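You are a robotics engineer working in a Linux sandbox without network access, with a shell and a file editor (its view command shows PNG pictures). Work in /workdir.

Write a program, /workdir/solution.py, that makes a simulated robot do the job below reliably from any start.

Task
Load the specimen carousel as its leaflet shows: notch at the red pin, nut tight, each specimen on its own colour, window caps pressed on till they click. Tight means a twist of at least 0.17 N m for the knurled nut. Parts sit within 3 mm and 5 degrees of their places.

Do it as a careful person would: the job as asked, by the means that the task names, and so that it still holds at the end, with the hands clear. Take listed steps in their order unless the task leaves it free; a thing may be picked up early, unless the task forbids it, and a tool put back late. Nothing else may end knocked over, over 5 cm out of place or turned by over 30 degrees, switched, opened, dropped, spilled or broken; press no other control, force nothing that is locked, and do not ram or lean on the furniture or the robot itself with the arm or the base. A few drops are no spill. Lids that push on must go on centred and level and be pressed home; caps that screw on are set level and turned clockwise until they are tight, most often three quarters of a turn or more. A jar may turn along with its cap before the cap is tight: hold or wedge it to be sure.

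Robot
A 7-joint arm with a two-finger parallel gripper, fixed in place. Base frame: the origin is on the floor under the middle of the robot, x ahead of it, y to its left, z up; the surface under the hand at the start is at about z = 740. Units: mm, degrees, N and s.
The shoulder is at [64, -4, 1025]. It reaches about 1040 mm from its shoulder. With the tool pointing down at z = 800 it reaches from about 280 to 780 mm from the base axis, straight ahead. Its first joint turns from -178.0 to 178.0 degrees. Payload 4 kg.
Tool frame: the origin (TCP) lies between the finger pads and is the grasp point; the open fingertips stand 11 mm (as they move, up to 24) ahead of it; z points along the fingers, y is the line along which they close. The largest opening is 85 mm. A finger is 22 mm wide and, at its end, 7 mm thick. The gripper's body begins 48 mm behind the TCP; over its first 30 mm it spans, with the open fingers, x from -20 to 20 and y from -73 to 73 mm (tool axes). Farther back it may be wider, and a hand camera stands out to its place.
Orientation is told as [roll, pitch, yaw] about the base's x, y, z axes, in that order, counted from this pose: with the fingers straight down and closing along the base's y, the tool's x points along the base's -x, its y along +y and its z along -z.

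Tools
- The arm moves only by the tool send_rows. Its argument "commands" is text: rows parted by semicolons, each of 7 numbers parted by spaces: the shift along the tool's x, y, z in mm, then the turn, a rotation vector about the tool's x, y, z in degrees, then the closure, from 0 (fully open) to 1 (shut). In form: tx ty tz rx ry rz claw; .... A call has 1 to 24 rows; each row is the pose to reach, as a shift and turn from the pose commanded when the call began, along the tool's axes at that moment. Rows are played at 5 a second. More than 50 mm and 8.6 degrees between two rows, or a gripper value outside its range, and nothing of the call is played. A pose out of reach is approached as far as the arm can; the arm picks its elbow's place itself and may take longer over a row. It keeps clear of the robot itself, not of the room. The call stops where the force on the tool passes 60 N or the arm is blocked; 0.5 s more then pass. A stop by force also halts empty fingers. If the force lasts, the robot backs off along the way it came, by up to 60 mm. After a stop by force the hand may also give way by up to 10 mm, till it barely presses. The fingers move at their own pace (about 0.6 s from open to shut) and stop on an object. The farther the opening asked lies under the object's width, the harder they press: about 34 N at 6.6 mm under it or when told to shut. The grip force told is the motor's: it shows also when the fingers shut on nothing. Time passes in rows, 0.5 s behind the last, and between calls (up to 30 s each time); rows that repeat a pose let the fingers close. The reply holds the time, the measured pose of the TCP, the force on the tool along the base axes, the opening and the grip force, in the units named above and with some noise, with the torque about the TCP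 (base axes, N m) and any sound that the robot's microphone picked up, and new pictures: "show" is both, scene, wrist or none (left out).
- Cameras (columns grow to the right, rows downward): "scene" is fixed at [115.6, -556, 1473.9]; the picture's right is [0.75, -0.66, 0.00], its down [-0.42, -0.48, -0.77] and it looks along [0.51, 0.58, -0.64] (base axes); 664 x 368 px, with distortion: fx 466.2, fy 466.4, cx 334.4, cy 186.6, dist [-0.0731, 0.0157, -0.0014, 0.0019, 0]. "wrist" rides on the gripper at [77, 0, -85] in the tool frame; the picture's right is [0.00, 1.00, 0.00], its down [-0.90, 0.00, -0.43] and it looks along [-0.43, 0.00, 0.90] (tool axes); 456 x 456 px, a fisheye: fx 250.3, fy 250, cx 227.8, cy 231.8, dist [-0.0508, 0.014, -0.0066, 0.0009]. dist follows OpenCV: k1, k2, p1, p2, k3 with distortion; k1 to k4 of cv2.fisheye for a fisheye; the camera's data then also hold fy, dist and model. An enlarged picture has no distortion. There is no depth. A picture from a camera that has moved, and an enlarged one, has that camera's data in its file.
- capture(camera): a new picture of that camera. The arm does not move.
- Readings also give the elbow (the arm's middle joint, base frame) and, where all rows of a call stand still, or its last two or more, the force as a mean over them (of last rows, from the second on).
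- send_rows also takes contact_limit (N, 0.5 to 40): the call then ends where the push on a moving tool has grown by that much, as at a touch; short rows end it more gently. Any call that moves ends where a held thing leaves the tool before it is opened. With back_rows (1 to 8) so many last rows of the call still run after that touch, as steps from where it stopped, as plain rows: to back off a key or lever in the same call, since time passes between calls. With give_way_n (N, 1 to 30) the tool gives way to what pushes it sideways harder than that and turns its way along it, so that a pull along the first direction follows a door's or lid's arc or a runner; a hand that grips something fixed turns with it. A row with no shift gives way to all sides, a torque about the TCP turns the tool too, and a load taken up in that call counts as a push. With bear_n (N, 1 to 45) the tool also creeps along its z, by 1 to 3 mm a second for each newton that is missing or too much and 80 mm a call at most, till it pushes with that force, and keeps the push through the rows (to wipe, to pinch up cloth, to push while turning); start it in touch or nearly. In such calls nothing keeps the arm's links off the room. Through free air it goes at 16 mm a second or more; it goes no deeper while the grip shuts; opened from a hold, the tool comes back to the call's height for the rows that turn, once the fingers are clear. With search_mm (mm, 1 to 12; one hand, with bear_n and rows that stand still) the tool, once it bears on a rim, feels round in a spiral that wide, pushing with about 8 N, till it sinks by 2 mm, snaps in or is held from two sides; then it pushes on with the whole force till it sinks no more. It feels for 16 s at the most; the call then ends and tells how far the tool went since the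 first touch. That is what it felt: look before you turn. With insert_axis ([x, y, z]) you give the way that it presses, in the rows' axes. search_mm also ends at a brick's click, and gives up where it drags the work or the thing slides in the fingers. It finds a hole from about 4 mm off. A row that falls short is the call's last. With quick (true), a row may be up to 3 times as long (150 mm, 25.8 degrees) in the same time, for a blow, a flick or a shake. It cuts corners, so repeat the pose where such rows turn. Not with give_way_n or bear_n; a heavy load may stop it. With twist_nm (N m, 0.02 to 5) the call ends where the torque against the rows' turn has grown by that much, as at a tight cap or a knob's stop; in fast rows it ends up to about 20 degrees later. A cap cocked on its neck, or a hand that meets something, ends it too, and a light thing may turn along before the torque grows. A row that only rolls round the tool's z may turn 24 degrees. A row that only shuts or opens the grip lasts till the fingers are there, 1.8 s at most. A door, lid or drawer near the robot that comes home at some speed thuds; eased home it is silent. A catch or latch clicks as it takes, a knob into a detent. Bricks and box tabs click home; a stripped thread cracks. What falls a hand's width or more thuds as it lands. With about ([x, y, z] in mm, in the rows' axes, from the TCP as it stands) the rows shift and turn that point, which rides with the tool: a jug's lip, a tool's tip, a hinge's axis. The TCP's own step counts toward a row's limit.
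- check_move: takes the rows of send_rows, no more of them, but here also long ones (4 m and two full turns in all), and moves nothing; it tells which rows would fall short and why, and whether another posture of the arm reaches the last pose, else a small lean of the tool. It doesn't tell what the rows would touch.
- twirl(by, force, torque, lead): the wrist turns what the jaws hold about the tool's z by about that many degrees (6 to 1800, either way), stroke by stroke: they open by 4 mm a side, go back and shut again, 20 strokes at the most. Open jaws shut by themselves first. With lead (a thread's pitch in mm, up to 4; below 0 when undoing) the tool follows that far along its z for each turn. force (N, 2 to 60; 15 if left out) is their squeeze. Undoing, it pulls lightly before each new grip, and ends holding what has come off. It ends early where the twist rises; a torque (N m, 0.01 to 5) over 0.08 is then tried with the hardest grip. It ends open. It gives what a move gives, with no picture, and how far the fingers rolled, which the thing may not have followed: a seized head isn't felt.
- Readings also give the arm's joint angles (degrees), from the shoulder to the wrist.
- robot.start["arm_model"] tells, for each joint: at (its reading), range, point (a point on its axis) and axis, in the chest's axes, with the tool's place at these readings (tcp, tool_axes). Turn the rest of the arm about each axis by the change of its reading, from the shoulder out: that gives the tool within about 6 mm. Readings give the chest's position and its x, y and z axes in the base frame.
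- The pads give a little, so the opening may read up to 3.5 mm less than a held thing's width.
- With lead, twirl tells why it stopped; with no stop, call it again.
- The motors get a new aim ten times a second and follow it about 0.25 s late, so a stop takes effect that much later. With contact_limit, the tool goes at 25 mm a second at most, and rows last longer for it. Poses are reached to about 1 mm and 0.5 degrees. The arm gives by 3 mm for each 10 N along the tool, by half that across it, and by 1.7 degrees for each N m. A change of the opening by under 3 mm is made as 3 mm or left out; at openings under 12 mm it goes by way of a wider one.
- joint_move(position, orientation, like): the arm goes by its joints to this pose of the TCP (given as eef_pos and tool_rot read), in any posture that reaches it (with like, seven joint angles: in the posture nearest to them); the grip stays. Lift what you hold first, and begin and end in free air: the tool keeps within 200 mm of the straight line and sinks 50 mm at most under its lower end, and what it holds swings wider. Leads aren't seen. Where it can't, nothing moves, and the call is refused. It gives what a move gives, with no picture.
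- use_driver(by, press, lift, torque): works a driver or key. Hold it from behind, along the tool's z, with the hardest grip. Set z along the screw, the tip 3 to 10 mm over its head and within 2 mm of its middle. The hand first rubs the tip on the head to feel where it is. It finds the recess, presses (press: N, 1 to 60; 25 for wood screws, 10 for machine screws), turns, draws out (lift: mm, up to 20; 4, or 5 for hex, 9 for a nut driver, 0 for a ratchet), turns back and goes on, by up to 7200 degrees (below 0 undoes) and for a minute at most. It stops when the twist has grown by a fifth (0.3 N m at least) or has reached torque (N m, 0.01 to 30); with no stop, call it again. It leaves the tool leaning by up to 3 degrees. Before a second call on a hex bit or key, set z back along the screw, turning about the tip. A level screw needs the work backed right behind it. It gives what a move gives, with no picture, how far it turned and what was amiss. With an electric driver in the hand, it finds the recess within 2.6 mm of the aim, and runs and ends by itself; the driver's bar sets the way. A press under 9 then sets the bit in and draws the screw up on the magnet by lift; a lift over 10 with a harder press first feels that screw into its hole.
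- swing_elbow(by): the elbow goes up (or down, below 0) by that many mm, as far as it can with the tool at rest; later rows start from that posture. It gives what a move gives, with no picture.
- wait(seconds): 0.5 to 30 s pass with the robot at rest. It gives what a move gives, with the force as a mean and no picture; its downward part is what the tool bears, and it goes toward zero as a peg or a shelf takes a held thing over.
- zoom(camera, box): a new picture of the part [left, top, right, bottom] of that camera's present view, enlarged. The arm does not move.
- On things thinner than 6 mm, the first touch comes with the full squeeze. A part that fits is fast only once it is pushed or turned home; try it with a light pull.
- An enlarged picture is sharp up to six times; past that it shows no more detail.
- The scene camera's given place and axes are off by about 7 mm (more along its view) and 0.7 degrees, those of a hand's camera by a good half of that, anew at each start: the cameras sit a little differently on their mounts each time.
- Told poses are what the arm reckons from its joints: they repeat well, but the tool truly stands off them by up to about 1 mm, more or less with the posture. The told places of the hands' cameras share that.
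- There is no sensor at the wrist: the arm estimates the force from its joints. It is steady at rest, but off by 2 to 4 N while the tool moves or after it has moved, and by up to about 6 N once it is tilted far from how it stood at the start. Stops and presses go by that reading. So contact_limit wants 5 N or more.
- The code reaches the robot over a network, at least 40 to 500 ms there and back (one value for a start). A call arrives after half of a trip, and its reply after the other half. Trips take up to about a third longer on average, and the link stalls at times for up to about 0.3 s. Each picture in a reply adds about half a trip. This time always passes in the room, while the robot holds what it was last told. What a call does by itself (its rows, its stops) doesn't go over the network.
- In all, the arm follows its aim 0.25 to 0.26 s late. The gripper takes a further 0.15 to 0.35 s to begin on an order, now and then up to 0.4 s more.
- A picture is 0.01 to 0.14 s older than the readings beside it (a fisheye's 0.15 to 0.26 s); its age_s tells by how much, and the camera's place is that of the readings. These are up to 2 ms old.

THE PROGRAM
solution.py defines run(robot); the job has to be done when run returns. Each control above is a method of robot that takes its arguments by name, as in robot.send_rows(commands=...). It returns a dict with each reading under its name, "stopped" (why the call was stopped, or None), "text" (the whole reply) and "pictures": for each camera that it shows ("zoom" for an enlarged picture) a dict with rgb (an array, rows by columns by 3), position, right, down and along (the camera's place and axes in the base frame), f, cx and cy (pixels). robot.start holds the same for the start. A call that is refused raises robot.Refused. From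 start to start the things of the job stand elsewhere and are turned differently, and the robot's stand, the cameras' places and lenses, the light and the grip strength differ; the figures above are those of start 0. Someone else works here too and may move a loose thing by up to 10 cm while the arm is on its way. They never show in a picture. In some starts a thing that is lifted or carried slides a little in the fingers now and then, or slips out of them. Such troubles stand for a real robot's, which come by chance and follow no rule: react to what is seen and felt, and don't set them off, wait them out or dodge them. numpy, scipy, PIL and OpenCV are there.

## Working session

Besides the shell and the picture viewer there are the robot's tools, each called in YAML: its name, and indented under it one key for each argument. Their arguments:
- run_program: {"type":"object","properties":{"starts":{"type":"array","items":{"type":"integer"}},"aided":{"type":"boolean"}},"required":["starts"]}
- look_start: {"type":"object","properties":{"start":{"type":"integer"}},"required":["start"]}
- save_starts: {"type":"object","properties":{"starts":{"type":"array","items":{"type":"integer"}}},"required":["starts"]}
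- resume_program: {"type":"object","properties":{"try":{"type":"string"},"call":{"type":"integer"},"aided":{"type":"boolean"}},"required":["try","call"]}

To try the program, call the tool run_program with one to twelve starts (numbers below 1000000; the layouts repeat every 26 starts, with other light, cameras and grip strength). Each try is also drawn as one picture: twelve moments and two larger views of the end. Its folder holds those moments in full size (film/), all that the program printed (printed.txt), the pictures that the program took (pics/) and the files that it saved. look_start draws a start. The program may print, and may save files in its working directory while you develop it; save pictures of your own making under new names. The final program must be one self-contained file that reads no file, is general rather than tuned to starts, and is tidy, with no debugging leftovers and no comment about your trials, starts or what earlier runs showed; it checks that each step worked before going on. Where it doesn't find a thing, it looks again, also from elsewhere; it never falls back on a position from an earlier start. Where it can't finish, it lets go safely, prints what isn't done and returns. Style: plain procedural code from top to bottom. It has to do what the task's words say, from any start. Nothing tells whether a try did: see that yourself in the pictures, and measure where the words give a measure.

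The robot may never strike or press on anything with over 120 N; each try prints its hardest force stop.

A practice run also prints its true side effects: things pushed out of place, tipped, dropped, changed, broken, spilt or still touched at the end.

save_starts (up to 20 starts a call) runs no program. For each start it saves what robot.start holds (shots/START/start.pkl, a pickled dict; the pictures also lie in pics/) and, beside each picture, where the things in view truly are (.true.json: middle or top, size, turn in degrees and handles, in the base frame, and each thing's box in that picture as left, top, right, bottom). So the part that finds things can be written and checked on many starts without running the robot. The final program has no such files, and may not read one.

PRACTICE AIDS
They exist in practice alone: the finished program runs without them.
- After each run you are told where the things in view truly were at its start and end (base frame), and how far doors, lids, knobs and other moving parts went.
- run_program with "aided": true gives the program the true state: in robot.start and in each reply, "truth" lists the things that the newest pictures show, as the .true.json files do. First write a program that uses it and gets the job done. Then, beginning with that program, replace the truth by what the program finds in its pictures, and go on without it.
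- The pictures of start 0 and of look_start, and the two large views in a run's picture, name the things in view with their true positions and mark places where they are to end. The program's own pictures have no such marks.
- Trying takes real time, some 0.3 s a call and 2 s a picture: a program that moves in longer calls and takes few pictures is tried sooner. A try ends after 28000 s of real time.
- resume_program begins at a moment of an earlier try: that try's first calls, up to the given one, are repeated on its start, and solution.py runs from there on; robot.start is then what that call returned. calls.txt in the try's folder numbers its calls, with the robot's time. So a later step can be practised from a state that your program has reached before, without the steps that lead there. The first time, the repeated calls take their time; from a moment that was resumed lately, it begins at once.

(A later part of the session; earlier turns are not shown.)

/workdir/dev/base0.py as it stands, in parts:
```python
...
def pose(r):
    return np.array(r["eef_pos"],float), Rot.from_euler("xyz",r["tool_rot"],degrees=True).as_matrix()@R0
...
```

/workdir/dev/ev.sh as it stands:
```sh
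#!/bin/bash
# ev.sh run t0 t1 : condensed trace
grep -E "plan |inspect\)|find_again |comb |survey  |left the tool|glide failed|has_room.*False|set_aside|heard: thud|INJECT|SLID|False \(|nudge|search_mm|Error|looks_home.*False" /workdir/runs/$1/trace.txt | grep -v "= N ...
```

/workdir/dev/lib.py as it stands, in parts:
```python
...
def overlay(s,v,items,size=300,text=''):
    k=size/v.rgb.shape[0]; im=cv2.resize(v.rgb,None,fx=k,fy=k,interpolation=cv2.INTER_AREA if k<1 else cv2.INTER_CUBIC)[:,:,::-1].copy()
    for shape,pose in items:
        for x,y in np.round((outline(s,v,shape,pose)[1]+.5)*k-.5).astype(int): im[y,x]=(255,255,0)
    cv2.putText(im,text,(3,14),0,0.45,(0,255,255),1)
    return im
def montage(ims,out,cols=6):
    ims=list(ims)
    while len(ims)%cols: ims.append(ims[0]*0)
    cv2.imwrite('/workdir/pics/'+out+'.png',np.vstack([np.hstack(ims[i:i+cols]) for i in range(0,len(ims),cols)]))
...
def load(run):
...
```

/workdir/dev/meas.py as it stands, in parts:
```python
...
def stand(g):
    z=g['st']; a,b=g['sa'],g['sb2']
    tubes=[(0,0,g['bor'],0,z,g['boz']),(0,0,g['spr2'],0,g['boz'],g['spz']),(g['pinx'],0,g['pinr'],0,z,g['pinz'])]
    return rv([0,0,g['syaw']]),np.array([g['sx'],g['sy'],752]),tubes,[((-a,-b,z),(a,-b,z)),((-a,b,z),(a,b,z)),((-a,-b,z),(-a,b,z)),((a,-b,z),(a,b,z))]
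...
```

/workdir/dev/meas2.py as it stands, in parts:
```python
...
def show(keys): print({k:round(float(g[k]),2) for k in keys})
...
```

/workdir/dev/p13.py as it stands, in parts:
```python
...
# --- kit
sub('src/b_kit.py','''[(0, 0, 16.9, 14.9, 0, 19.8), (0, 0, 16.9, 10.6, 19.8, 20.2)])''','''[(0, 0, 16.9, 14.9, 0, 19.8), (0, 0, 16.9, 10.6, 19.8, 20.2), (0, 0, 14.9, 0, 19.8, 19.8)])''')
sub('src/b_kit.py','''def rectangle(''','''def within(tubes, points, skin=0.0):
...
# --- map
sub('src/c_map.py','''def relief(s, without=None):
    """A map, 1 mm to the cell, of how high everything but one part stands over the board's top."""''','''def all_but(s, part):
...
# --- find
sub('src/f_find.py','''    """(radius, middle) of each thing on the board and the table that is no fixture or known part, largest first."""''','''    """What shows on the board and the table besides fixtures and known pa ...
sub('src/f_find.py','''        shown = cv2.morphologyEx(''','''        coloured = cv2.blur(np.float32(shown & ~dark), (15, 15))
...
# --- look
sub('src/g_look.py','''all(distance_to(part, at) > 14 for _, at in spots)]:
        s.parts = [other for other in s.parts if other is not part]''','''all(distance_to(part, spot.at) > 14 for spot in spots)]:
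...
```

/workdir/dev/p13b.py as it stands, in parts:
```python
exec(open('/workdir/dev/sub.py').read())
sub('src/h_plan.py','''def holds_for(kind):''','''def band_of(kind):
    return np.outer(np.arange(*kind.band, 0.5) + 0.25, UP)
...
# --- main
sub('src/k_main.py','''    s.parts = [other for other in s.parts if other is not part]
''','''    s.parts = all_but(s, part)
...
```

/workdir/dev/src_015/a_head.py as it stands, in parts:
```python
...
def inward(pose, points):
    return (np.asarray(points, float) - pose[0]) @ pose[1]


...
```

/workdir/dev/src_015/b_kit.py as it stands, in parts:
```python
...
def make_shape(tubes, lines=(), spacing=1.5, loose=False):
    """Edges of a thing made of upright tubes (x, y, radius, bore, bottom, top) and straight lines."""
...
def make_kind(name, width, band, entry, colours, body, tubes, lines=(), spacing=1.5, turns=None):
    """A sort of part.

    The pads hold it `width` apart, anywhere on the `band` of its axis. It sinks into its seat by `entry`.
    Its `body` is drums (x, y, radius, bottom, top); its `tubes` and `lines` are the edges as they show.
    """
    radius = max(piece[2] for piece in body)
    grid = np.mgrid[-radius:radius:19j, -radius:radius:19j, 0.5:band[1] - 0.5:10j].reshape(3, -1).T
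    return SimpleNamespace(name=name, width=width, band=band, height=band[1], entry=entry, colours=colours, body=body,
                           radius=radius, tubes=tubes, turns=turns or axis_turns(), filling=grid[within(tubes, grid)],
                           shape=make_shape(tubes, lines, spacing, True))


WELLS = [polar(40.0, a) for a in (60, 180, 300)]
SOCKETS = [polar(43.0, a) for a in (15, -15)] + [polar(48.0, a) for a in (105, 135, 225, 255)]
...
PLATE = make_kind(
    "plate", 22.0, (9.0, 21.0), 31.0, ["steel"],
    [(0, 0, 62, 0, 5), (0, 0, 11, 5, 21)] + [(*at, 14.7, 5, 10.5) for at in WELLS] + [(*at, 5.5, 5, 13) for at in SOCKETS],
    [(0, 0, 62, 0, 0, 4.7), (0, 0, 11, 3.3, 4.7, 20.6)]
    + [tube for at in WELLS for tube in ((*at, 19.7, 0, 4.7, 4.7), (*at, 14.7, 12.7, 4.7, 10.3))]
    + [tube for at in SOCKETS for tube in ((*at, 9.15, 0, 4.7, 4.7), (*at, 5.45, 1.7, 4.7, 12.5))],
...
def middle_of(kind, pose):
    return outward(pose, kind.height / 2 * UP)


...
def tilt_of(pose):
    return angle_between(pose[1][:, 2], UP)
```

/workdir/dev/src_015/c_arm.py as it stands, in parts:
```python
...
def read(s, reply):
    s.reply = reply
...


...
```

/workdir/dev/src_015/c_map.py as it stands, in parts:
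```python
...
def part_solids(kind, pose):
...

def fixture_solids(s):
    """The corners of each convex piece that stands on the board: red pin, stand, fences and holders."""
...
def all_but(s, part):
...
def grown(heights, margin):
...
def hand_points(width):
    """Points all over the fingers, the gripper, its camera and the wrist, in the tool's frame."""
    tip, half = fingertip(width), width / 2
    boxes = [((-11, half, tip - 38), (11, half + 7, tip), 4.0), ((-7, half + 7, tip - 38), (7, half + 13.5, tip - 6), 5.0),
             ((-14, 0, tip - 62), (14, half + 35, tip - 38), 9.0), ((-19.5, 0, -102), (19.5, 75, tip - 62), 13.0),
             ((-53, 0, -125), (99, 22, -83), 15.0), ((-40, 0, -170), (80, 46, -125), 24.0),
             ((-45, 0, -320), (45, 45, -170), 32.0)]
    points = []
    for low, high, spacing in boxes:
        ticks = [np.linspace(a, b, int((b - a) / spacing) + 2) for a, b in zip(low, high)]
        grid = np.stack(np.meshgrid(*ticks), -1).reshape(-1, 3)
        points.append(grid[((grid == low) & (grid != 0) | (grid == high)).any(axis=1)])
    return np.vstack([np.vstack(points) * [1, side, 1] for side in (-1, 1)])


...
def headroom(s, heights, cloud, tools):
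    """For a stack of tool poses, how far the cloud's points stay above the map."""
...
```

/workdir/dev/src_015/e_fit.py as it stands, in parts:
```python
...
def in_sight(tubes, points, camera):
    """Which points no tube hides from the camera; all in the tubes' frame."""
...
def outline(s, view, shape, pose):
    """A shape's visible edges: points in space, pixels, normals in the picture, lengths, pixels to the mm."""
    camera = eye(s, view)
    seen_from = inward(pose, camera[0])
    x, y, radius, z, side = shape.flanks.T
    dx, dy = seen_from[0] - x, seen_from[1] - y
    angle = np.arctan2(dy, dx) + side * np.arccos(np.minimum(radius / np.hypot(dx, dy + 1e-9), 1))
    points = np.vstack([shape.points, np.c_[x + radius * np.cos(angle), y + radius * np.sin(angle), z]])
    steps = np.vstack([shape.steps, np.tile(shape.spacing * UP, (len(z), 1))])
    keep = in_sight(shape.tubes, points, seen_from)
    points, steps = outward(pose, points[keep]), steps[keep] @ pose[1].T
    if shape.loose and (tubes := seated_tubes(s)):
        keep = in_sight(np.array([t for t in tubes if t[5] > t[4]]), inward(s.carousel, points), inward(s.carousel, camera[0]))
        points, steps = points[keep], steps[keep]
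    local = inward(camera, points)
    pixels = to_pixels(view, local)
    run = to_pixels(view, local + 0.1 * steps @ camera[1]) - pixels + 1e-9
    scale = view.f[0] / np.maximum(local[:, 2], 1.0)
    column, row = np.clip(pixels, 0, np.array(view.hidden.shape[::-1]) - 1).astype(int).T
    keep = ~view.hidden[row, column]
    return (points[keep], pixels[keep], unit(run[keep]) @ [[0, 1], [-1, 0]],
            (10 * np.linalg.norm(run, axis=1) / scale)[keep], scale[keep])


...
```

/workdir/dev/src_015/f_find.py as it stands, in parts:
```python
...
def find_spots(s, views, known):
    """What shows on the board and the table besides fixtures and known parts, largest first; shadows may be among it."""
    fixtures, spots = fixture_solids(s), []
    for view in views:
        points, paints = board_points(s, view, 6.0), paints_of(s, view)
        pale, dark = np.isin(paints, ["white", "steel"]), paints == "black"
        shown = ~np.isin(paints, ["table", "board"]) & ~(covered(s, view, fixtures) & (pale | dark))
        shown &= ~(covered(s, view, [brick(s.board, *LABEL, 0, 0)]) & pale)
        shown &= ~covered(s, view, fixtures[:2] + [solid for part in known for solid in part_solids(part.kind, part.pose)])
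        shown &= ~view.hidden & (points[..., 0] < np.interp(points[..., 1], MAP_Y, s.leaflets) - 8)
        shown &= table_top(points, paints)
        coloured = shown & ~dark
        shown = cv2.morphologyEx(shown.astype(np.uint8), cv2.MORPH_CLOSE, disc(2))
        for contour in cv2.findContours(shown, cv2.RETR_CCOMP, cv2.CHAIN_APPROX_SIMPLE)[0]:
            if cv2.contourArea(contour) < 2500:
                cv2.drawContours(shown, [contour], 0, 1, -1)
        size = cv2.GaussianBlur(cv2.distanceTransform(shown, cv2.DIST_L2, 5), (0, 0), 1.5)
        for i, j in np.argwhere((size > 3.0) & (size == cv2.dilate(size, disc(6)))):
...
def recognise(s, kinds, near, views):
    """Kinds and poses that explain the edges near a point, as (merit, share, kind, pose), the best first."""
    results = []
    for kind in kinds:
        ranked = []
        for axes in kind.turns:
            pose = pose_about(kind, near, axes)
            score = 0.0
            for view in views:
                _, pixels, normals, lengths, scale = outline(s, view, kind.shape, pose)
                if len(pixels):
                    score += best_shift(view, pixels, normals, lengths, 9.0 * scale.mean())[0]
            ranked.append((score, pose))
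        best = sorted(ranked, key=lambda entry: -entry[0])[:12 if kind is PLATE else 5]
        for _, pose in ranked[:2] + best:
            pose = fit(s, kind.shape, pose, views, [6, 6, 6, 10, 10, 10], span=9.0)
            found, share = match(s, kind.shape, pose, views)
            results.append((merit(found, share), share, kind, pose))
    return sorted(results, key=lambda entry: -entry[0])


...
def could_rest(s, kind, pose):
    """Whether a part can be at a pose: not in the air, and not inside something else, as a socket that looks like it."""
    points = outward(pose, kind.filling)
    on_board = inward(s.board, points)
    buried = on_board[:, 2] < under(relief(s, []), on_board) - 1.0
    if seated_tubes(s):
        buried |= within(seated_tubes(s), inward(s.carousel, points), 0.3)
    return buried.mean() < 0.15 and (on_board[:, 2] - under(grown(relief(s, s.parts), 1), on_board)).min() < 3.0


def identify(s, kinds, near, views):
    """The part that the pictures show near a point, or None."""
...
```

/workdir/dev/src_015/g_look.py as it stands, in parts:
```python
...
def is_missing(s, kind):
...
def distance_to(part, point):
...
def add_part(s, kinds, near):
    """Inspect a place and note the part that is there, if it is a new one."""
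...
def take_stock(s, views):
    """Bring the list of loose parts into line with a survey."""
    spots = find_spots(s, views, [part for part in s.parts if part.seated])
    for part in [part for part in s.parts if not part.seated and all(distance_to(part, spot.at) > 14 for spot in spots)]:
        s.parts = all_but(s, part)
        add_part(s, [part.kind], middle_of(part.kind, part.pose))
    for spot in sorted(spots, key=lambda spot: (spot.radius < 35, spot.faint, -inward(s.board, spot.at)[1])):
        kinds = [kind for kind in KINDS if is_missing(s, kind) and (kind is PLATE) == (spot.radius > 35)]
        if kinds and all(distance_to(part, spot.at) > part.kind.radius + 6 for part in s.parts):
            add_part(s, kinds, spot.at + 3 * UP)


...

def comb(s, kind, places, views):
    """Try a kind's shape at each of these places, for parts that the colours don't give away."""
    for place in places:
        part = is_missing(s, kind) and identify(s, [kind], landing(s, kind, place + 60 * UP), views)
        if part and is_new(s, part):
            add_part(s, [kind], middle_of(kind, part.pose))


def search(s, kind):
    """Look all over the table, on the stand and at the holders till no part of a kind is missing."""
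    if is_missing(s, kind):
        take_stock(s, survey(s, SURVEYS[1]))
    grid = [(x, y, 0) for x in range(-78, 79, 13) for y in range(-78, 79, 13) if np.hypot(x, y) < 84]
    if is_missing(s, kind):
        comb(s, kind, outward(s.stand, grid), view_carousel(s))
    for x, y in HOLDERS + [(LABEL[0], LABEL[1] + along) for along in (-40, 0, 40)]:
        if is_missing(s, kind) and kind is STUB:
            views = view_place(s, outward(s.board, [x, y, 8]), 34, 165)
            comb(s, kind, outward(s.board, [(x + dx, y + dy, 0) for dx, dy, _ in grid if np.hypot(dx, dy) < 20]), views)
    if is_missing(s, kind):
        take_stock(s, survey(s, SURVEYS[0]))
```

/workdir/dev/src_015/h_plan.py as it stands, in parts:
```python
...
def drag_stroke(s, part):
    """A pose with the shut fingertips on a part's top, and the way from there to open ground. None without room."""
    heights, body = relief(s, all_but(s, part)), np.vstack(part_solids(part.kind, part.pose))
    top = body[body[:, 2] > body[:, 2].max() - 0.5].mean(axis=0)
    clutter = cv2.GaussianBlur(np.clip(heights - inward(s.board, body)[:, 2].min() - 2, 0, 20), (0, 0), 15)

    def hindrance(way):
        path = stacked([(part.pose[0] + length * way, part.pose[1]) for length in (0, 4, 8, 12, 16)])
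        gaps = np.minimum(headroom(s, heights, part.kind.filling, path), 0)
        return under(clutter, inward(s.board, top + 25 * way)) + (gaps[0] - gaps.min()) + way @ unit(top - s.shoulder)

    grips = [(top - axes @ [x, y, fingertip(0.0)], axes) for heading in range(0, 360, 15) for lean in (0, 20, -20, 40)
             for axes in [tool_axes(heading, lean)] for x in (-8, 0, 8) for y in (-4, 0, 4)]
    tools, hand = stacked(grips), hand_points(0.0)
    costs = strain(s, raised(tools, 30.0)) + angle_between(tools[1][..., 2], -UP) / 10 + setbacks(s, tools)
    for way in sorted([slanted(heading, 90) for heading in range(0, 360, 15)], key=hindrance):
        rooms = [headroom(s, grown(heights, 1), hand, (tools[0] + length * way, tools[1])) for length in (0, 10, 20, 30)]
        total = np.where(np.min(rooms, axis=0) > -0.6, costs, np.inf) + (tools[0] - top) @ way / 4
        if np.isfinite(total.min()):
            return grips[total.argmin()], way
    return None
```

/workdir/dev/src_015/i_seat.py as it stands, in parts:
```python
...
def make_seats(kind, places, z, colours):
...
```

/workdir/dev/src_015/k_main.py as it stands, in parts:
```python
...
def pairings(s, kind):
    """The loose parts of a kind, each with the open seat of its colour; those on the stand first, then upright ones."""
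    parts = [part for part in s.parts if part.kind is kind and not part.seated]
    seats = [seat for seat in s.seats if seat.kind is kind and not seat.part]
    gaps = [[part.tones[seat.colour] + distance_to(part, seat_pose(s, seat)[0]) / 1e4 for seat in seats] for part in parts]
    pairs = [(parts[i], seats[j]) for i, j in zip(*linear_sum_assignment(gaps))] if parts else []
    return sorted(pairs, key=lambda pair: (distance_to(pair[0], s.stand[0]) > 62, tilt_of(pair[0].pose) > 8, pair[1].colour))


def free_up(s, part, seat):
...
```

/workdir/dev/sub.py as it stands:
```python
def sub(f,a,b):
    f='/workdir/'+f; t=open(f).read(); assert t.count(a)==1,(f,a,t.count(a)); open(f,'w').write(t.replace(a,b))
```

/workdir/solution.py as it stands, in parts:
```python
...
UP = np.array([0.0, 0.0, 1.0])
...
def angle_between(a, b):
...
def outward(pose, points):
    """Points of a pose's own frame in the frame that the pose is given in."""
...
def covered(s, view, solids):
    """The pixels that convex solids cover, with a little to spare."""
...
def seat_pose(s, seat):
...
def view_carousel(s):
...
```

```bash
cd /workdir && cat > dev/p1.py <<'EOF'
exec(open('/workdir/dev/sub.py').read())
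sub('src/f_find.py', """        ranked = []
        for axes""", """        ranked, span = [], max(9.0, 0.45 * kind.radius)
        for axes""")
sub('src/f_find.py', "lengths, 9.0 * scale.mean())[0]", "lengths, span * scale.mean())[0]")
sub('src/f_find.py', "[6, 6, 6, 10, 10, 10], span=9.0)", "[6, 6, 6, 10, 10, 10], span=span)")
EOF
python dev/p1.py
cat > dev/t_pl.py <<'EOF'
exec(open('/workdir/dev/lib.py').read())
s=load('015_start30'); s.seats=make_seats(PLATE,[(0,0)],0.0,[0]); s.parts=[]
ns=sorted(s.views); print([n for n in ns if 80<n<260])
import re
# each plate inspect: the two views after it
lines=open('/workdir/runs/015_start30/trace.txt').read().split('\n')
print([l.strip()[:70] for l in lines if 'inspect  [plate]' in l])
EOF
python dev/t_pl.py; sed -n '86,125p' runs/015_start30/calls.txt | cut -c1-60
```

```text
[90, 92, 94, 96, 98, 100, 102, 104, 106, 108, 110, 112, 114, 116, 118, 120, 122, 124, 126, 128, 130, 132, 134, 136, 138, 140, 142, 144, 146, 148, 150, 152, 154, 156, 158, 160, 162, 164, 166, 168, 172, 174, 176, 178, 188, 190, 192, 194, 196, 198, 200, 202, 204, 206, 208, 210, 212, 214, 216, 218, 220, 222, 224, 226, 228, 230, 232, 234, 236, 238, 240, 242, 244, 246, 248, 250, 252, 254, 256, 258]
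['44.5   inspect  [plate] [706.6 164.1 761. ]', '184.6     inspect  [plate] [671.   20.4 762.5]', '228.6       inspect  [plate] [689.   51.1 761. ]', '295.3       inspect  [plate] [682.7  53.9 761. ]', '351.4       inspect  [plate] [681.8  29.9 777.9]', '412.6     inspect  [plate] [659.5 -30.  776.5]', '553.7       inspect  [plate] [668.5  45.3 761. ]', '589.6       inspect  [plate] [665.3  17.8 776. ]']
86 182.8 s send_rows
87 184.6 s send_rows
88 188.2 s send_rows
89 188.5 s zoom
90 192.3 s send_rows
91 192.6 s zoom
92 201.9 s send_rows
93 202.2 s zoom
94 205.5 s send_rows
95 205.8 s zoom
96 208.7 s send_rows
97 208.9 s zoom
98 212.2 s send_rows
99 212.5 s zoom
100 215.7 s send_rows
101 216.0 s zoom
102 219.0 s send_rows
103 219.3 s zoom
104 224.8 s send_rows
105 225.1 s zoom
106 228.6 s send_rows
107 228.9 s zoom
108 231.9 s send_rows
109 232.2 s zoom
110 236.1 s send_rows
111 236.4 s zoom
112 246.2 s send_rows
113 246.5 s zoom
114 249.1 s send_rows
115 249.4 s zoom
116 252.0 s send_rows
117 252.3 s zoom
118 254.9 s send_rows
119 255.2 s zoom
120 257.5 s send_rows
121 257.8 s zoom
122 260.6 s send_rows
123 260.9 s zoom
124 264.2 s send_rows
125 264.5 s zoom
```

```bash
cd /workdir && cat > dev/t_pl.py <<'EOF'
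exec(open('/workdir/dev/lib.py').read())
s=load('015_start30'); s.seats=make_seats(PLATE,[(0,0)],0.0,[0]); s.parts=[]
ims=[]
for near,vs in (([671,20.4,762.5],(90,92)),([689,51.1,761],(110,112)),([682.7,53.9,761],(146,148)),([659.5,-30,776.5],(188,190))):
    views=[s.views[n] for n in vs]; t=time.time()
    r=recognise(s,[PLATE],np.array(near),views)
    p=identify(s,[PLATE],np.array(near),views)
    print(near,[(round(a),round(b,2)) for a,b,_,_ in r[:4]],inward(s.board,r[0][3][0]),tilt_of(r[0][3]),p is not None,(time.time()-t)/2)
    ims+=[overlay(s,v,[(PLATE.shape,r[0][3])]) for v in views]
montage(ims,'t_pl',4)
EOF
python dev/t_pl.py
```

```text
[671, 20.4, 762.5] [(2015, np.float64(0.96)), (2015, np.float64(0.96)), (1692, np.float64(0.9)), (1543, np.float64(0.87))] [28.21 80.82 15.37] 1.3916472735239251 True 8.616201162338257
[689, 51.1, 761] [(1678, np.float64(0.9)), (1672, np.float64(0.9)), (1568, np.float64(0.88)), (1511, np.float64(0.87))] [28.1  80.46 14.41] 0.901174293982208 True 12.60229742527008
[682.7, 53.9, 761] [(1470, np.float64(0.86)), (1468, np.float64(0.86)), (1417, np.float64(0.85)), (1237, np.float64(0.81))] [28.08 80.55 13.79] 1.852691847173183 True 13.550285458564758
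[659.5, -30, 776.5] [(84, np.float64(0.57)), (30, np.float64(0.56)), (9, np.float64(0.55)), (7, np.float64(0.55))] [ 2.79 48.99 20.79] 35.22457480341702 False 13.850751042366028
```

```bash
cd /workdir && cat > dev/p2.py <<'EOF'
exec(open('/workdir/dev/sub.py').read())
sub('src/f_find.py', """        ranked, span = [], max(9.0, 0.45 * kind.radius)
""", """        ranked = []
""")
sub('src/f_find.py', "lengths, span * scale.mean())[0]", "lengths, kind.span * scale.mean())[0]")
sub('src/f_find.py', "[6, 6, 6, 10, 10, 10], span=span)", "[6, 6, 6, 10, 10, 10], span=kind.span)")
sub('src/b_kit.py', """    Its `body` is drums (x, y, radius, bottom, top); its `tubes` and `lines` are the edges as they show.
""", """    Its `body` is drums (x, y, radius, bottom, top); its `tubes` and `lines` are the edges as they show.
    It is recognised up to `span` away from where it is looked for.
""")
sub('src/b_kit.py', "shape=make_shape(tubes, lines, spacing, True))", "shape=make_shape(tubes, lines, spacing, True), span=max(9.0, 0.45 * radius))")
sub('src/b_kit.py', """    [(0, 0, 62, 0, 5), (0, 0, 11, 5, 21)] + [(*at, 14.7, 5, 10.5) for at in WELLS] + [(*at, 5.5, 5, 13) for at in SOCKETS],
""", """    [(0, 0, 62, 0, 5), (0, 0, 11, 5, 21)]
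    + [(*at, 14.7, 5, 10.5) for at in WELLS] + [(*at, 5.5, 5, 13) for at in SOCKETS],
""")
sub('src/b_kit.py', """    return angle_between(pose[1][:, 2], UP)


""", """    return angle_between(pose[1][:, 2], UP)

""")
sub('src/g_look.py', """    grid = [(x, y, 0) for x in range(-78, 79, 13) for y in range(-78, 79, 13) if np.hypot(x, y) < 84]
    if is_missing(s, kind):
        comb(s, kind, outward(s.stand, grid), view_carousel(s))
""", """    if is_missing(s, kind):
        comb(s, kind, outward(s.stand, mesh(kind, 84)), view_carousel(s))
""")
sub('src/g_look.py', """            comb(s, kind, outward(s.board, [(x + dx, y + dy, 0) for dx, dy, _ in grid if np.hypot(dx, dy) < 20]), views)
""", """            comb(s, kind, outward(s.board, mesh(kind, 20) + [x, y, 0]), views)
""")
sub('src/g_look.py', """def comb(s""", """def mesh(kind, radius):
    \"\"\"Level points within a radius, so close together that no part of a kind can hide between them.\"\"\"
    ticks = np.arange(-6, 7) * 1.44 * kind.span
    return np.array([(x, y, 0) for x in ticks for y in ticks if np.hypot(x, y) < radius])


def comb(s""")
sub('src/g_look.py', """    for part in [part for part in s.parts if not part.seated and all(distance_to(part, spot.at) > 14 for spot in spots)]:
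        s.parts = all_but(s, part)
        add_part(s, [part.kind], middle_of(part.kind, part.pose))
""", """    for part in list(s.parts):
        if not part.seated and all(distance_to(part, spot.at) > 14 for spot in spots):
            s.parts = all_but(s, part)
            add_part(s, [part.kind], middle_of(part.kind, part.pose))
""")
sub('src/c_map.py', """    boxes = [((-11, half, tip - 38), (11, half + 7, tip), 4.0), ((-7, half + 7, tip - 38), (7, half + 13.5, tip - 6), 5.0),
             ((-14, 0, tip - 62), (14, half + 35, tip - 38), 9.0), ((-19.5, 0, -102), (19.5, 75, tip - 62), 13.0),
             ((-53, 0, -125), (99, 22, -83), 15.0), ((-40, 0, -170), (80, 46, -125), 24.0),
             ((-45, 0, -320), (45, 45, -170), 32.0)]
""", """    boxes = [((-11, half, tip - 38), (11, half + 7, tip), 4.0),
             ((-7, half + 7, tip - 38), (7, half + 13.5, tip - 6), 5.0),
             ((-14, 0, tip - 62), (14, half + 35, tip - 38), 9.0),
             ((-19.5, 0, -102), (19.5, 75, tip - 62), 13.0),
             ((-53, 0, -125), (99, 22, -83), 15.0),
             ((-40, 0, -170), (80, 46, -125), 24.0),
             ((-45, 0, -320), (45, 45, -170), 32.0)]
""")
sub('src/e_fit.py', """        keep = in_sight(np.array([t for t in tubes if t[5] > t[4]]), inward(s.carousel, points), inward(s.carousel, camera[0]))
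""", """        walls = np.array([tube for tube in tubes if tube[5] > tube[4]])
        keep = in_sight(walls, inward(s.carousel, points), inward(s.carousel, camera[0]))
""")
sub('src/f_find.py', """    \"\"\"What shows on the board and the table besides fixtures and known parts, largest first; shadows may be among it.\"\"\"
    fixtures, spots = fixture_solids(s), []
""", """    \"\"\"What shows on the board and the table besides fixtures and known parts, largest first; shadows included.\"\"\"
    fixtures, spots = fixture_solids(s), []
    explained = fixtures[:2] + [solid for part in known for solid in part_solids(part.kind, part.pose)]
""")
sub('src/f_find.py', """        shown &= ~covered(s, view, fixtures[:2] + [solid for part in known for solid in part_solids(part.kind, part.pose)])
""", """        shown &= ~covered(s, view, explained)
""")
sub('src/f_find.py', """Whether a part can be at a pose: not in the air, and not inside something else, as a socket that looks like it.""",
 """Whether a part can be at a pose: not in the air, and not inside something else, such as a socket.""")
sub('src/h_plan.py', """        rooms = [headroom(s, grown(heights, 1), hand, (tools[0] + length * way, tools[1])) for length in (0, 10, 20, 30)]
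""", """        rooms = [headroom(s, grown(heights, 1), hand, (tools[0] + k * way, tools[1])) for k in (0, 10, 20, 30)]
""")
sub('src/k_main.py', """    gaps = [[part.tones[seat.colour] + distance_to(part, seat_pose(s, seat)[0]) / 1e4 for seat in seats] for part in parts]
""", """    gaps = [[part.tones[seat.colour] + distance_to(part, seat_pose(s, seat)[0]) / 1e4 for seat in seats]
            for part in parts]
""")
sub('src/k_main.py', """    return sorted(pairs, key=lambda pair: (distance_to(pair[0], s.stand[0]) > 62, tilt_of(pair[0].pose) > 8, pair[1].colour))
""", """    return sorted(pairs, key=lambda pair: (distance_to(pair[0], s.stand[0]) > 62, tilt_of(pair[0].pose) > 8,
                                           pair[1].colour))
""")
EOF
python dev/p2.py
cat > dev/build.py <<'EOF'
import sys,glob
parts=sorted(glob.glob('/workdir/src/*.py'))
open('/workdir/solution.py','w').write('\n\n\n'.join(open(f).read().strip('\n') for f in parts+sys.argv[1:])+'\n')
EOF
python dev/build.py && awk 'length > 120 {print FILENAME": "FNR": "length}' solution.py; python -c "
import ast,sys
src=open('/workdir/solution.py').read(); t=ast.parse(src)
import re,collections
names=[n.name for n in t.body if isinstance(n,ast.FunctionDef)]+[x.id for n in t.body if isinstance(n,ast.Assign) for tg in n.targets for x in ast.walk(tg) if isinstance(x,ast.Name)]
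print([n for n in names if len(re.findall(r'\b'+n+r'\b',src))<2],[n for n,c in collections.Counter(names).items() if c>1])
"; python dev/t_pl.py | cut -c1-200; python dev/build.py dev/dbg.py
```

```text
[] []
[671, 20.4, 762.5] [(2015, np.float64(0.96)), (2015, np.float64(0.96)), (1692, np.float64(0.9)), (1543, np.float64(0.87))] [28.21 80.82 15.37] 1.3916472735239251 True 11.440464496612549
[689, 51.1, 761] [(1678, np.float64(0.9)), (1672, np.float64(0.9)), (1568, np.float64(0.88)), (1511, np.float64(0.87))] [28.1  80.46 14.41] 0.901174293982208 True 13.648138761520386
[682.7, 53.9, 761] [(1470, np.float64(0.86)), (1468, np.float64(0.86)), (1417, np.float64(0.85)), (1237, np.float64(0.81))] [28.08 80.55 13.79] 1.852691847173183 True 12.124375700950623
[659.5, -30, 776.5] [(84, np.float64(0.57)), (30, np.float64(0.56)), (9, np.float64(0.55)), (7, np.float64(0.55))] [ 2.79 48.99 20.79] 35.22457480341702 False 13.176413416862488
```

```bash
cd /workdir && python dev/build.py dev/dbg.py && grep -c INJECT solution.py; python -m py_compile solution.py && echo ok
```

```text
0
ok
```

run_program:
  starts: [13,14,15]
  aided: false

```text
start 13: the program ran to its end; ended at 1208 s after 441 calls; force stops 0; side effects: none; picture: runs/016_start13/film.png
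truly, at the start (base frame, mm): carousel plate middle [704.0, 315.0, 762.0], turned -65.0 degrees; polished mount middle [577.0, 290.0, 761.0], turned -90.0 degrees; polished mount middle [577.0, 225.0, 761.0], turned -90.0 degrees; polished mount middle [502.0, 327.0, 749.0], turned -135.0 degrees; tall stub middle [520.0, -154.0, 761.0], turned 89.0 degrees; tall stub middle [762.0, 51.0, 761.0], turned -28.0 degrees; tall stub middle [585.0, -174.0, 761.0], turned 7.0 degrees; tall stub middle [537.0, -61.0, 761.0], turned -173.0 degrees; tall stub middle [505.0, -123.0, 749.0], turned 143.0 degrees; tall stub middle [584.0, -58.0, 761.0], turned -100.0 degrees; knurled nut middle [661.0, 205.0, 760.0], turned 82.0 degrees; window cap middle [714.0, -9.0, 762.0], turned 67.0 degrees; window cap middle [727.0, -85.0, 762.0], turned -90.0 degrees; window cap middle [738.0, -193.0, 762.0], turned 27.0 degrees; loading stand middle [652.0, 100.0, 781.0], turned -90.0 degrees; carousel kit board middle [652.0, 100.0, 750.0], turned -90.0 degrees
truly, at the end (base frame, mm): carousel plate middle [653.0, 99.0, 790.0], turned -89.0 degrees; polished mount middle [613.0, 98.0, 794.0], turned -109.0 degrees; polished mount middle [674.0, 65.0, 794.0], turned -119.0 degrees; polished mount middle [672.0, 134.0, 794.0], turned -129.0 degrees; tall stub middle [620.0, 64.0, 795.0], turned 48.0 degrees; tall stub middle [642.0, 52.0, 795.0], turned -31.0 degrees; tall stub middle [695.0, 89.0, 795.0], turned 64.0 degrees; tall stub middle [694.0, 111.0, 795.0], turned 55.0 degrees; tall stub middle [640.0, 145.0, 795.0], turned 156.0 degrees; tall stub middle [618.0, 132.0, 795.0], turned -48.0 degrees; knurled nut middle [653.0, 99.0, 809.0], turned 57.0 degrees; window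 cap middle [672.0, 134.0, 795.0], turned -8.0 degrees; window cap middle [674.0, 65.0, 795.0], turned -17.0 degrees; window cap middle [613.0, 98.0, 795.0], turned 93.0 degrees; loading stand middle [653.0, 99.0, 781.0], turned -90.0 degrees; carousel kit board middle [652.0, 100.0, 750.0], turned -90.0 degrees
The carousel is loaded.
t=1208 254:search(plate); 649:row 4: left ; 695:row 4: left ; 963:pick(stub); 1009:find_again(stub); 1086:find_again(stub); 1150:find_again(stub)

start 14: the program ran to its end; ended at 1119 s after 474 calls; force stops 0; side effects: none; picture: runs/016_start14/film.png
truly, at the start (base frame, mm): carousel plate middle [704.0, 265.0, 762.0], turned -65.0 degrees; polished mount middle [577.0, 240.0, 761.0], turned -90.0 degrees; polished mount middle [541.0, 191.0, 761.0], turned -78.0 degrees; polished mount middle [504.0, 340.0, 749.0], turned -166.0 degrees; tall stub middle [585.0, -251.0, 761.0], turned 70.0 degrees; tall stub middle [499.0, -87.0, 746.0], turned -110.0 degrees; tall stub middle [483.0, -236.0, 749.0], turned -77.0 degrees; tall stub middle [534.0, -191.0, 761.0], turned 63.0 degrees; tall stub middle [537.0, -93.0, 761.0], turned 156.0 degrees; tall stub middle [757.0, 129.0, 761.0], turned -118.0 degrees; knurled nut middle [757.0, 71.0, 760.0], turned 48.0 degrees; window cap middle [763.0, -4.0, 762.0], turned -178.0 degrees; window cap middle [727.0, -135.0, 762.0], turned -90.0 degrees; window cap middle [703.0, -188.0, 762.0], turned 110.0 degrees
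truly, at the end (base frame, mm): carousel plate middle [652.0, 50.0, 790.0], turned -90.0 degrees; polished mount middle [612.0, 50.0, 794.0], turned -111.0 degrees; polished mount middle [672.0, 15.0, 794.0], turned -103.0 degrees; polished mount middle [672.0, 85.0, 794.0], turned -137.0 degrees; tall stub middle [618.0, 16.0, 795.0], turned 34.0 degrees; tall stub middle [639.0, 4.0, 795.0], turned -129.0 degrees; tall stub middle [693.0, 38.0, 795.0], turned 11.0 degrees; tall stub middle [694.0, 60.0, 795.0], turned 43.0 degrees; tall stub middle [640.0, 96.0, 795.0], turned 156.0 degrees; tall stub middle [619.0, 84.0, 795.0], turned -67.0 degrees; knurled nut middle [652.0, 50.0, 809.0], turned 30.0 degrees; window cap middle [672.0, 84.0, 795.0], turned 99.0 degrees; window cap middle [672.0, 15.0, 795.0], turned -35.0 degrees; window cap middle [612.0, 50.0, 795.0], turned 174.0 degrees; loading stand middle [652.0, 50.0, 781.0], turned -90.0 degrees; carousel kit board middle [652.0, 50.0, 750.0], turned -90.0 degrees
The carousel is loaded.
t=1119 519:slid(mount); 544:row 4: left ; 544:pick(cap); 567:find_again(cap); 603:row 4: left ; 662:row 4: left ; 662:pick(cap); 686:find_again(cap); 722:row 4: left ; 790:search(stub); 799:looks_home(stub); 799:confirm(stub stub); 831:find_again(stub); 954:find_again(stub); 1056:find_again(stub)

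start 15: the program ran to its end; ended at 1110 s after 432 calls; force stops 0; side effects: none; picture: runs/016_start15/film.png
truly, at the start (base frame, mm): carousel plate middle [704.0, 365.0, 762.0], turned -65.0 degrees; polished mount middle [505.0, 331.0, 754.0], turned 12.0 degrees; polished mount middle [577.0, 275.0, 761.0], turned -90.0 degrees; polished mount middle [505.0, 281.0, 754.0], turned -57.0 degrees; tall stub middle [615.0, -178.0, 749.0], turned -53.0 degrees; tall stub middle [819.0, 126.0, 749.0], turned 106.0 degrees; tall stub middle [498.0, -90.0, 746.0], turned -88.0 degrees; tall stub middle [550.0, -64.0, 761.0], turned 85.0 degrees; tall stub middle [557.0, -120.0, 761.0], turned 145.0 degrees; tall stub middle [742.0, 242.0, 761.0], turned -170.0 degrees; knurled nut middle [659.0, 240.0, 760.0], turned 23.0 degrees; window cap middle [766.0, 52.0, 762.0], turned -93.0 degrees; window cap middle [727.0, -35.0, 762.0], turned -90.0 degrees; window cap middle [771.0, -156.0, 762.0], turned -25.0 degrees
truly, at the end (base frame, mm): carousel plate middle [652.0, 150.0, 790.0], turned -89.0 degrees; polished mount middle [612.0, 149.0, 794.0], turned -153.0 degrees; polished mount middle [672.0, 115.0, 794.0], turned -124.0 degrees; polished mount middle [671.0, 184.0, 794.0], turned 143.0 degrees; tall stub middle [619.0, 117.0, 803.0], turned -155.0 degrees; tall stub middle [641.0, 104.0, 795.0], turned 98.0 degrees; tall stub middle [694.0, 140.0, 795.0], turned 25.0 degrees; tall stub middle [694.0, 162.0, 795.0], turned 82.0 degrees; tall stub middle [639.0, 196.0, 795.0], turned 162.0 degrees; tall stub middle [618.0, 183.0, 795.0], turned -123.0 degrees; knurled nut middle [652.0, 150.0, 809.0], turned -32.0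 degrees; window cap middle [671.0, 185.0, 795.0], turned 10.0 degrees; window cap middle [673.0, 116.0, 795.0], turned -15.0 degrees; window cap middle [612.0, 149.0, 795.0], turned -13.0 degrees; loading stand middle [652.0, 150.0, 781.0], turned -89.0 degrees; carousel kit board middle [652.0, 150.0, 750.0], turned -90.0 degrees
The carousel is loaded.
t=1110 488:search(mount); 557:slid(mount); 578:search(mount); 623:row 3: left ; 668:row 4: left ; 711:row 4: left ; 779:search(stub); 805:slid(stub); 836:row 6: left ; 836:put(stub); 862:find_again(stub); 878:slid(stub); 995:find_again(stub); 1056:find_again(stub)
```

```bash
cd /workdir && dev/ev.sh 016_start15 720 1120; tail -32 runs/016_start15/trace.txt | cut -c1-200; ls runs/016_start15 runs/016_start15/film
```

```text
 749.9 plan 4.0 goal(final=True entry=7.0 drop=0.0 b[-13.5 46.7 34. ] tilt 0.0@-162) pitch 0 inhand [ 0. 0. 22.] j [-13. 44. 0. 92. 0. 43. -1.] [ 19. 53. 0. 65. 0. 62. -18.]
 771.1 #289 send_rows {'bear_n': 14, 'search_mm': 4, 'insert_axis': [0.0017, 0.0087, 1.0]} p [637.5, 195.5, 820.0] F [0.3, -1.4, 0.8] open 12.9 q [18, 51, -1, 69, 0, 58, -17] the tool went since the first touch
 789.5 plan 7.2 goal(final=True entry=7.0 drop=0.0 b[-36.2 33. 34. ] tilt 0.0@-155) pitch 10 inhand [-0. 0. 21.] j [20. 63. 0. 50. -0. 57. 0.] [ 14. 45. 0. 83. -10. 45. 54.]
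 804.6 hold shift [-0.0, 0.51, 16.31] turn [ 0.4 -0. 0.1] share 0.80 SLID
 820.3 plan 4.5 goal(final=True entry=7.0 drop=0.0 b[-35. -35. 34.] tilt 0.0@-152) pitch 0 inhand [ 0. 0. 22.] j [-18. 53. 0. 75. -0. 52. -67.] [12. 48. 0. 77. -0. 56. 69.]
 833.8 #319 send_rows {} p [607.5, -123.7, 816.1] F [-1.1, -1.5, 1.0] open 0.0 q [-5, 47, 13, 80, -12, 54, -34] stopped in row 6: the held thing left the tool
 835.7 glide failed #319 ([618.1 115.1 839.9] lean 0) ([ 607.5 -123.7 816.1] lean 0) [-5.3, 47.2, 13.4, 79.9, -11.7, 54.2, -34.2] stopped in row 6: the held thing left the tool
 835.7 = False (put) 
 835.7 find_again <stub yellow 0.19 b[ -44.9 -275.5 29.2] tilt 0.3@106> False
 842.6 = <stub white 0.22 b[ -57.5 -273.5 -8.2] tilt 0.5@147> (inspect) 
 842.6 survey
 861.8 plan 5.0 goal(final=True entry=7.0 drop=0.0 b[-35. -35. 34.] tilt 0.0@-152) pitch 0 inhand [ 0. 0. 23.] j [-13. 49. 0. 84. 0. 47. -17.] [12. 48. 0. 77. -0. 56. 69.]
 877.9 hold shift [0.0, -0.35, 12.76] turn [-0.7 0. -0. ] share 0.61 SLID
 893.4 plan 7.3 goal(final=True entry=7.0 drop=0.0 b[-12.8 -47.2 34.1] tilt 0.0@-152) pitch 10 inhand [ 0. -0. 21.] j [ 9. 74. 0. 28. -0. 68. 1.] [ 11. 44. 0. 86. 3. 40. -12.]
 926.0 plan 40.7 goal(final=False entry=0.0 drop=0 b[ 27.8 204.5 6.3] tilt 90.0@-150) pitch 90 inhand [ 0. 0. 21.] j [-12. 41. 0. 107. 0. 32. 13.] [30. 71. 0. 33. -0. 76. -0.]
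 978.1 find_again <stub orange 0.12 b[ 27.8 204.5 6.3] tilt 90.0@-150> True
 995.0 = <stub orange 0.11 b[ 28.2 204.2 6.3] tilt 90.0@-150> (inspect) 
 995.0 plan 33.9 goal(final=False entry=7.0 drop=0 b[ -90. -175. 1.] tilt 0.0@0) pitch 30 inhand [-7.5 -0. 22. ] j [ 30. 59. 0. 110. 1. -49. -0.] [ 2. 67. 0. 49. 7. 93. 12.]
 1049.3 find_again <stub orange 0.11 b[ -90. -175. 1.] tilt 0.0@0> True
 1056.0 = <stub orange 0.19 b[ -91. -175. 0.] tilt 0.0@-18> (inspect) 
 1056.0 plan 10.8 goal(final=True entry=7.0 drop=0.0 b[ 40.2 -10.6 34.1] tilt 0.0@-156) pitch 0 inhand [ 0. 0. 23.] j [-3. 44. 0. 94. -0. 42. -2.] [12. 58. 0. 54. -0. 68. 49.]
 1074.1       #417 send_rows {'contact_limit': 7} p [693.4, 139.2, 821.7] F [-3.2, -3.9, 3.8] open 12.2 q [-3, 65, -45, 52, 41, 76, 29] 
 1077.4     = True (insert) 
 1077.4   = True (put) 
 1080.5   confirm  <stub orange 0.19 b[ 40.2 -10.6  34.1] tilt 0.0@-156> seat(stub orange)
 1087.1       match 180 0.97 b[ 40.1 -10.7  33.6] tilt 0.4@118 [v422 v424]
 1087.1     looks_home  seat(stub orange) [v422 v424] -> True  
 1087.1     carousel shift [-0.34, 0.27, -0.06] yaw 0.22 at [-0.2 -0.3 27.9] share 1792 0.92
 1087.1   = True (confirm) 
 1087.1 = None (carry) 
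 1087.1 final_check 
 1102.5   carousel shift [0.36, 0.18, 0.14] yaw -0.10 at [ 0.1 -0.1 28.1] share 7307 0.95
 1102.5     match 809 0.98 b[18.  34.6 33.1] tilt 0.1@22 [v426 v428 v431]
 1102.5   looks_home  seat(cap brass) [v426 v428 v431] -> True  
 1102.5     match 846 0.98 b[-41.1  -1.   33. ] tilt 0.4@15 [v426 v428 v431]
 1102.5   looks_home  seat(cap brass) [v426 v428 v431] -> True  
 1102.5     match 832 0.98 b[ 19.4 -34.3  33.2] tilt 0.4@88 [v426 v428 v431]
 1102.5   looks_home  seat(cap brass) [v426 v428 v431] -> True  
 1102.5     match 261 0.96 b[40.3 12.  34.8] tilt 0.8@-129 [v426 v428 v431]
 1102.5   looks_home  seat(stub purple) [v426 v428 v431] -> True  
 1102.5     match 266 0.97 b[ 40.6 -10.3  34.9] tilt 0.8@147 [v426 v428 v431]
 1102.5   looks_home  seat(stub orange) [v426 v428 v431] -> True  
 1102.5     match 263 0.96 b[-14.6  45.4  34.8] tilt 0.2@178 [v426 v428 v431]
 1102.5   looks_home  seat(stub white) [v426 v428 v431] -> True  
 1102.5     match 264 0.96 b[-35.4  33.5  34.6] tilt 1.2@-92 [v426 v428 v431]
 1102.5   looks_home  seat(stub brown) [v426 v428 v431] -> True  
 1102.5     match 216 0.78 b[-34.  -34.2  33.7] tilt 0.1@-64 [v426 v428 v431]
 1102.5   looks_home  seat(stub yellow) [v426 v428 v431] -> True  
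 1102.5     match 268 0.96 b[-12.5 -46.8  34.6] tilt 1.3@96 [v426 v428 v431]
 1102.5   looks_home  seat(stub blue) [v426 v428 v431] -> True  
 1102.5 = True (final_check) 
 1104.6   #433 joint_move  p [453.2, 150.7, 1040.4] F [-0.4, -1.0, 0.7] open 84.7 q [21, 10, -3, 98, 5, 64, -26] 
 1109.7 swing_to  ([ 453.3  151.1 1040. ] lean 10) -> True  
runs/016_start15:
calls.txt
film
film.png
log.pkl
pics
printed.txt
solution.py
trace.txt

runs/016_start15/film:
00_0s.png
01_25s.png
02_69s.png
03_94s.png
04_121s.png
05_160s.png
06_216s.png
07_425s.png
08_534s.png
09_680s.png
10_884s.png
11_1110s.png
```

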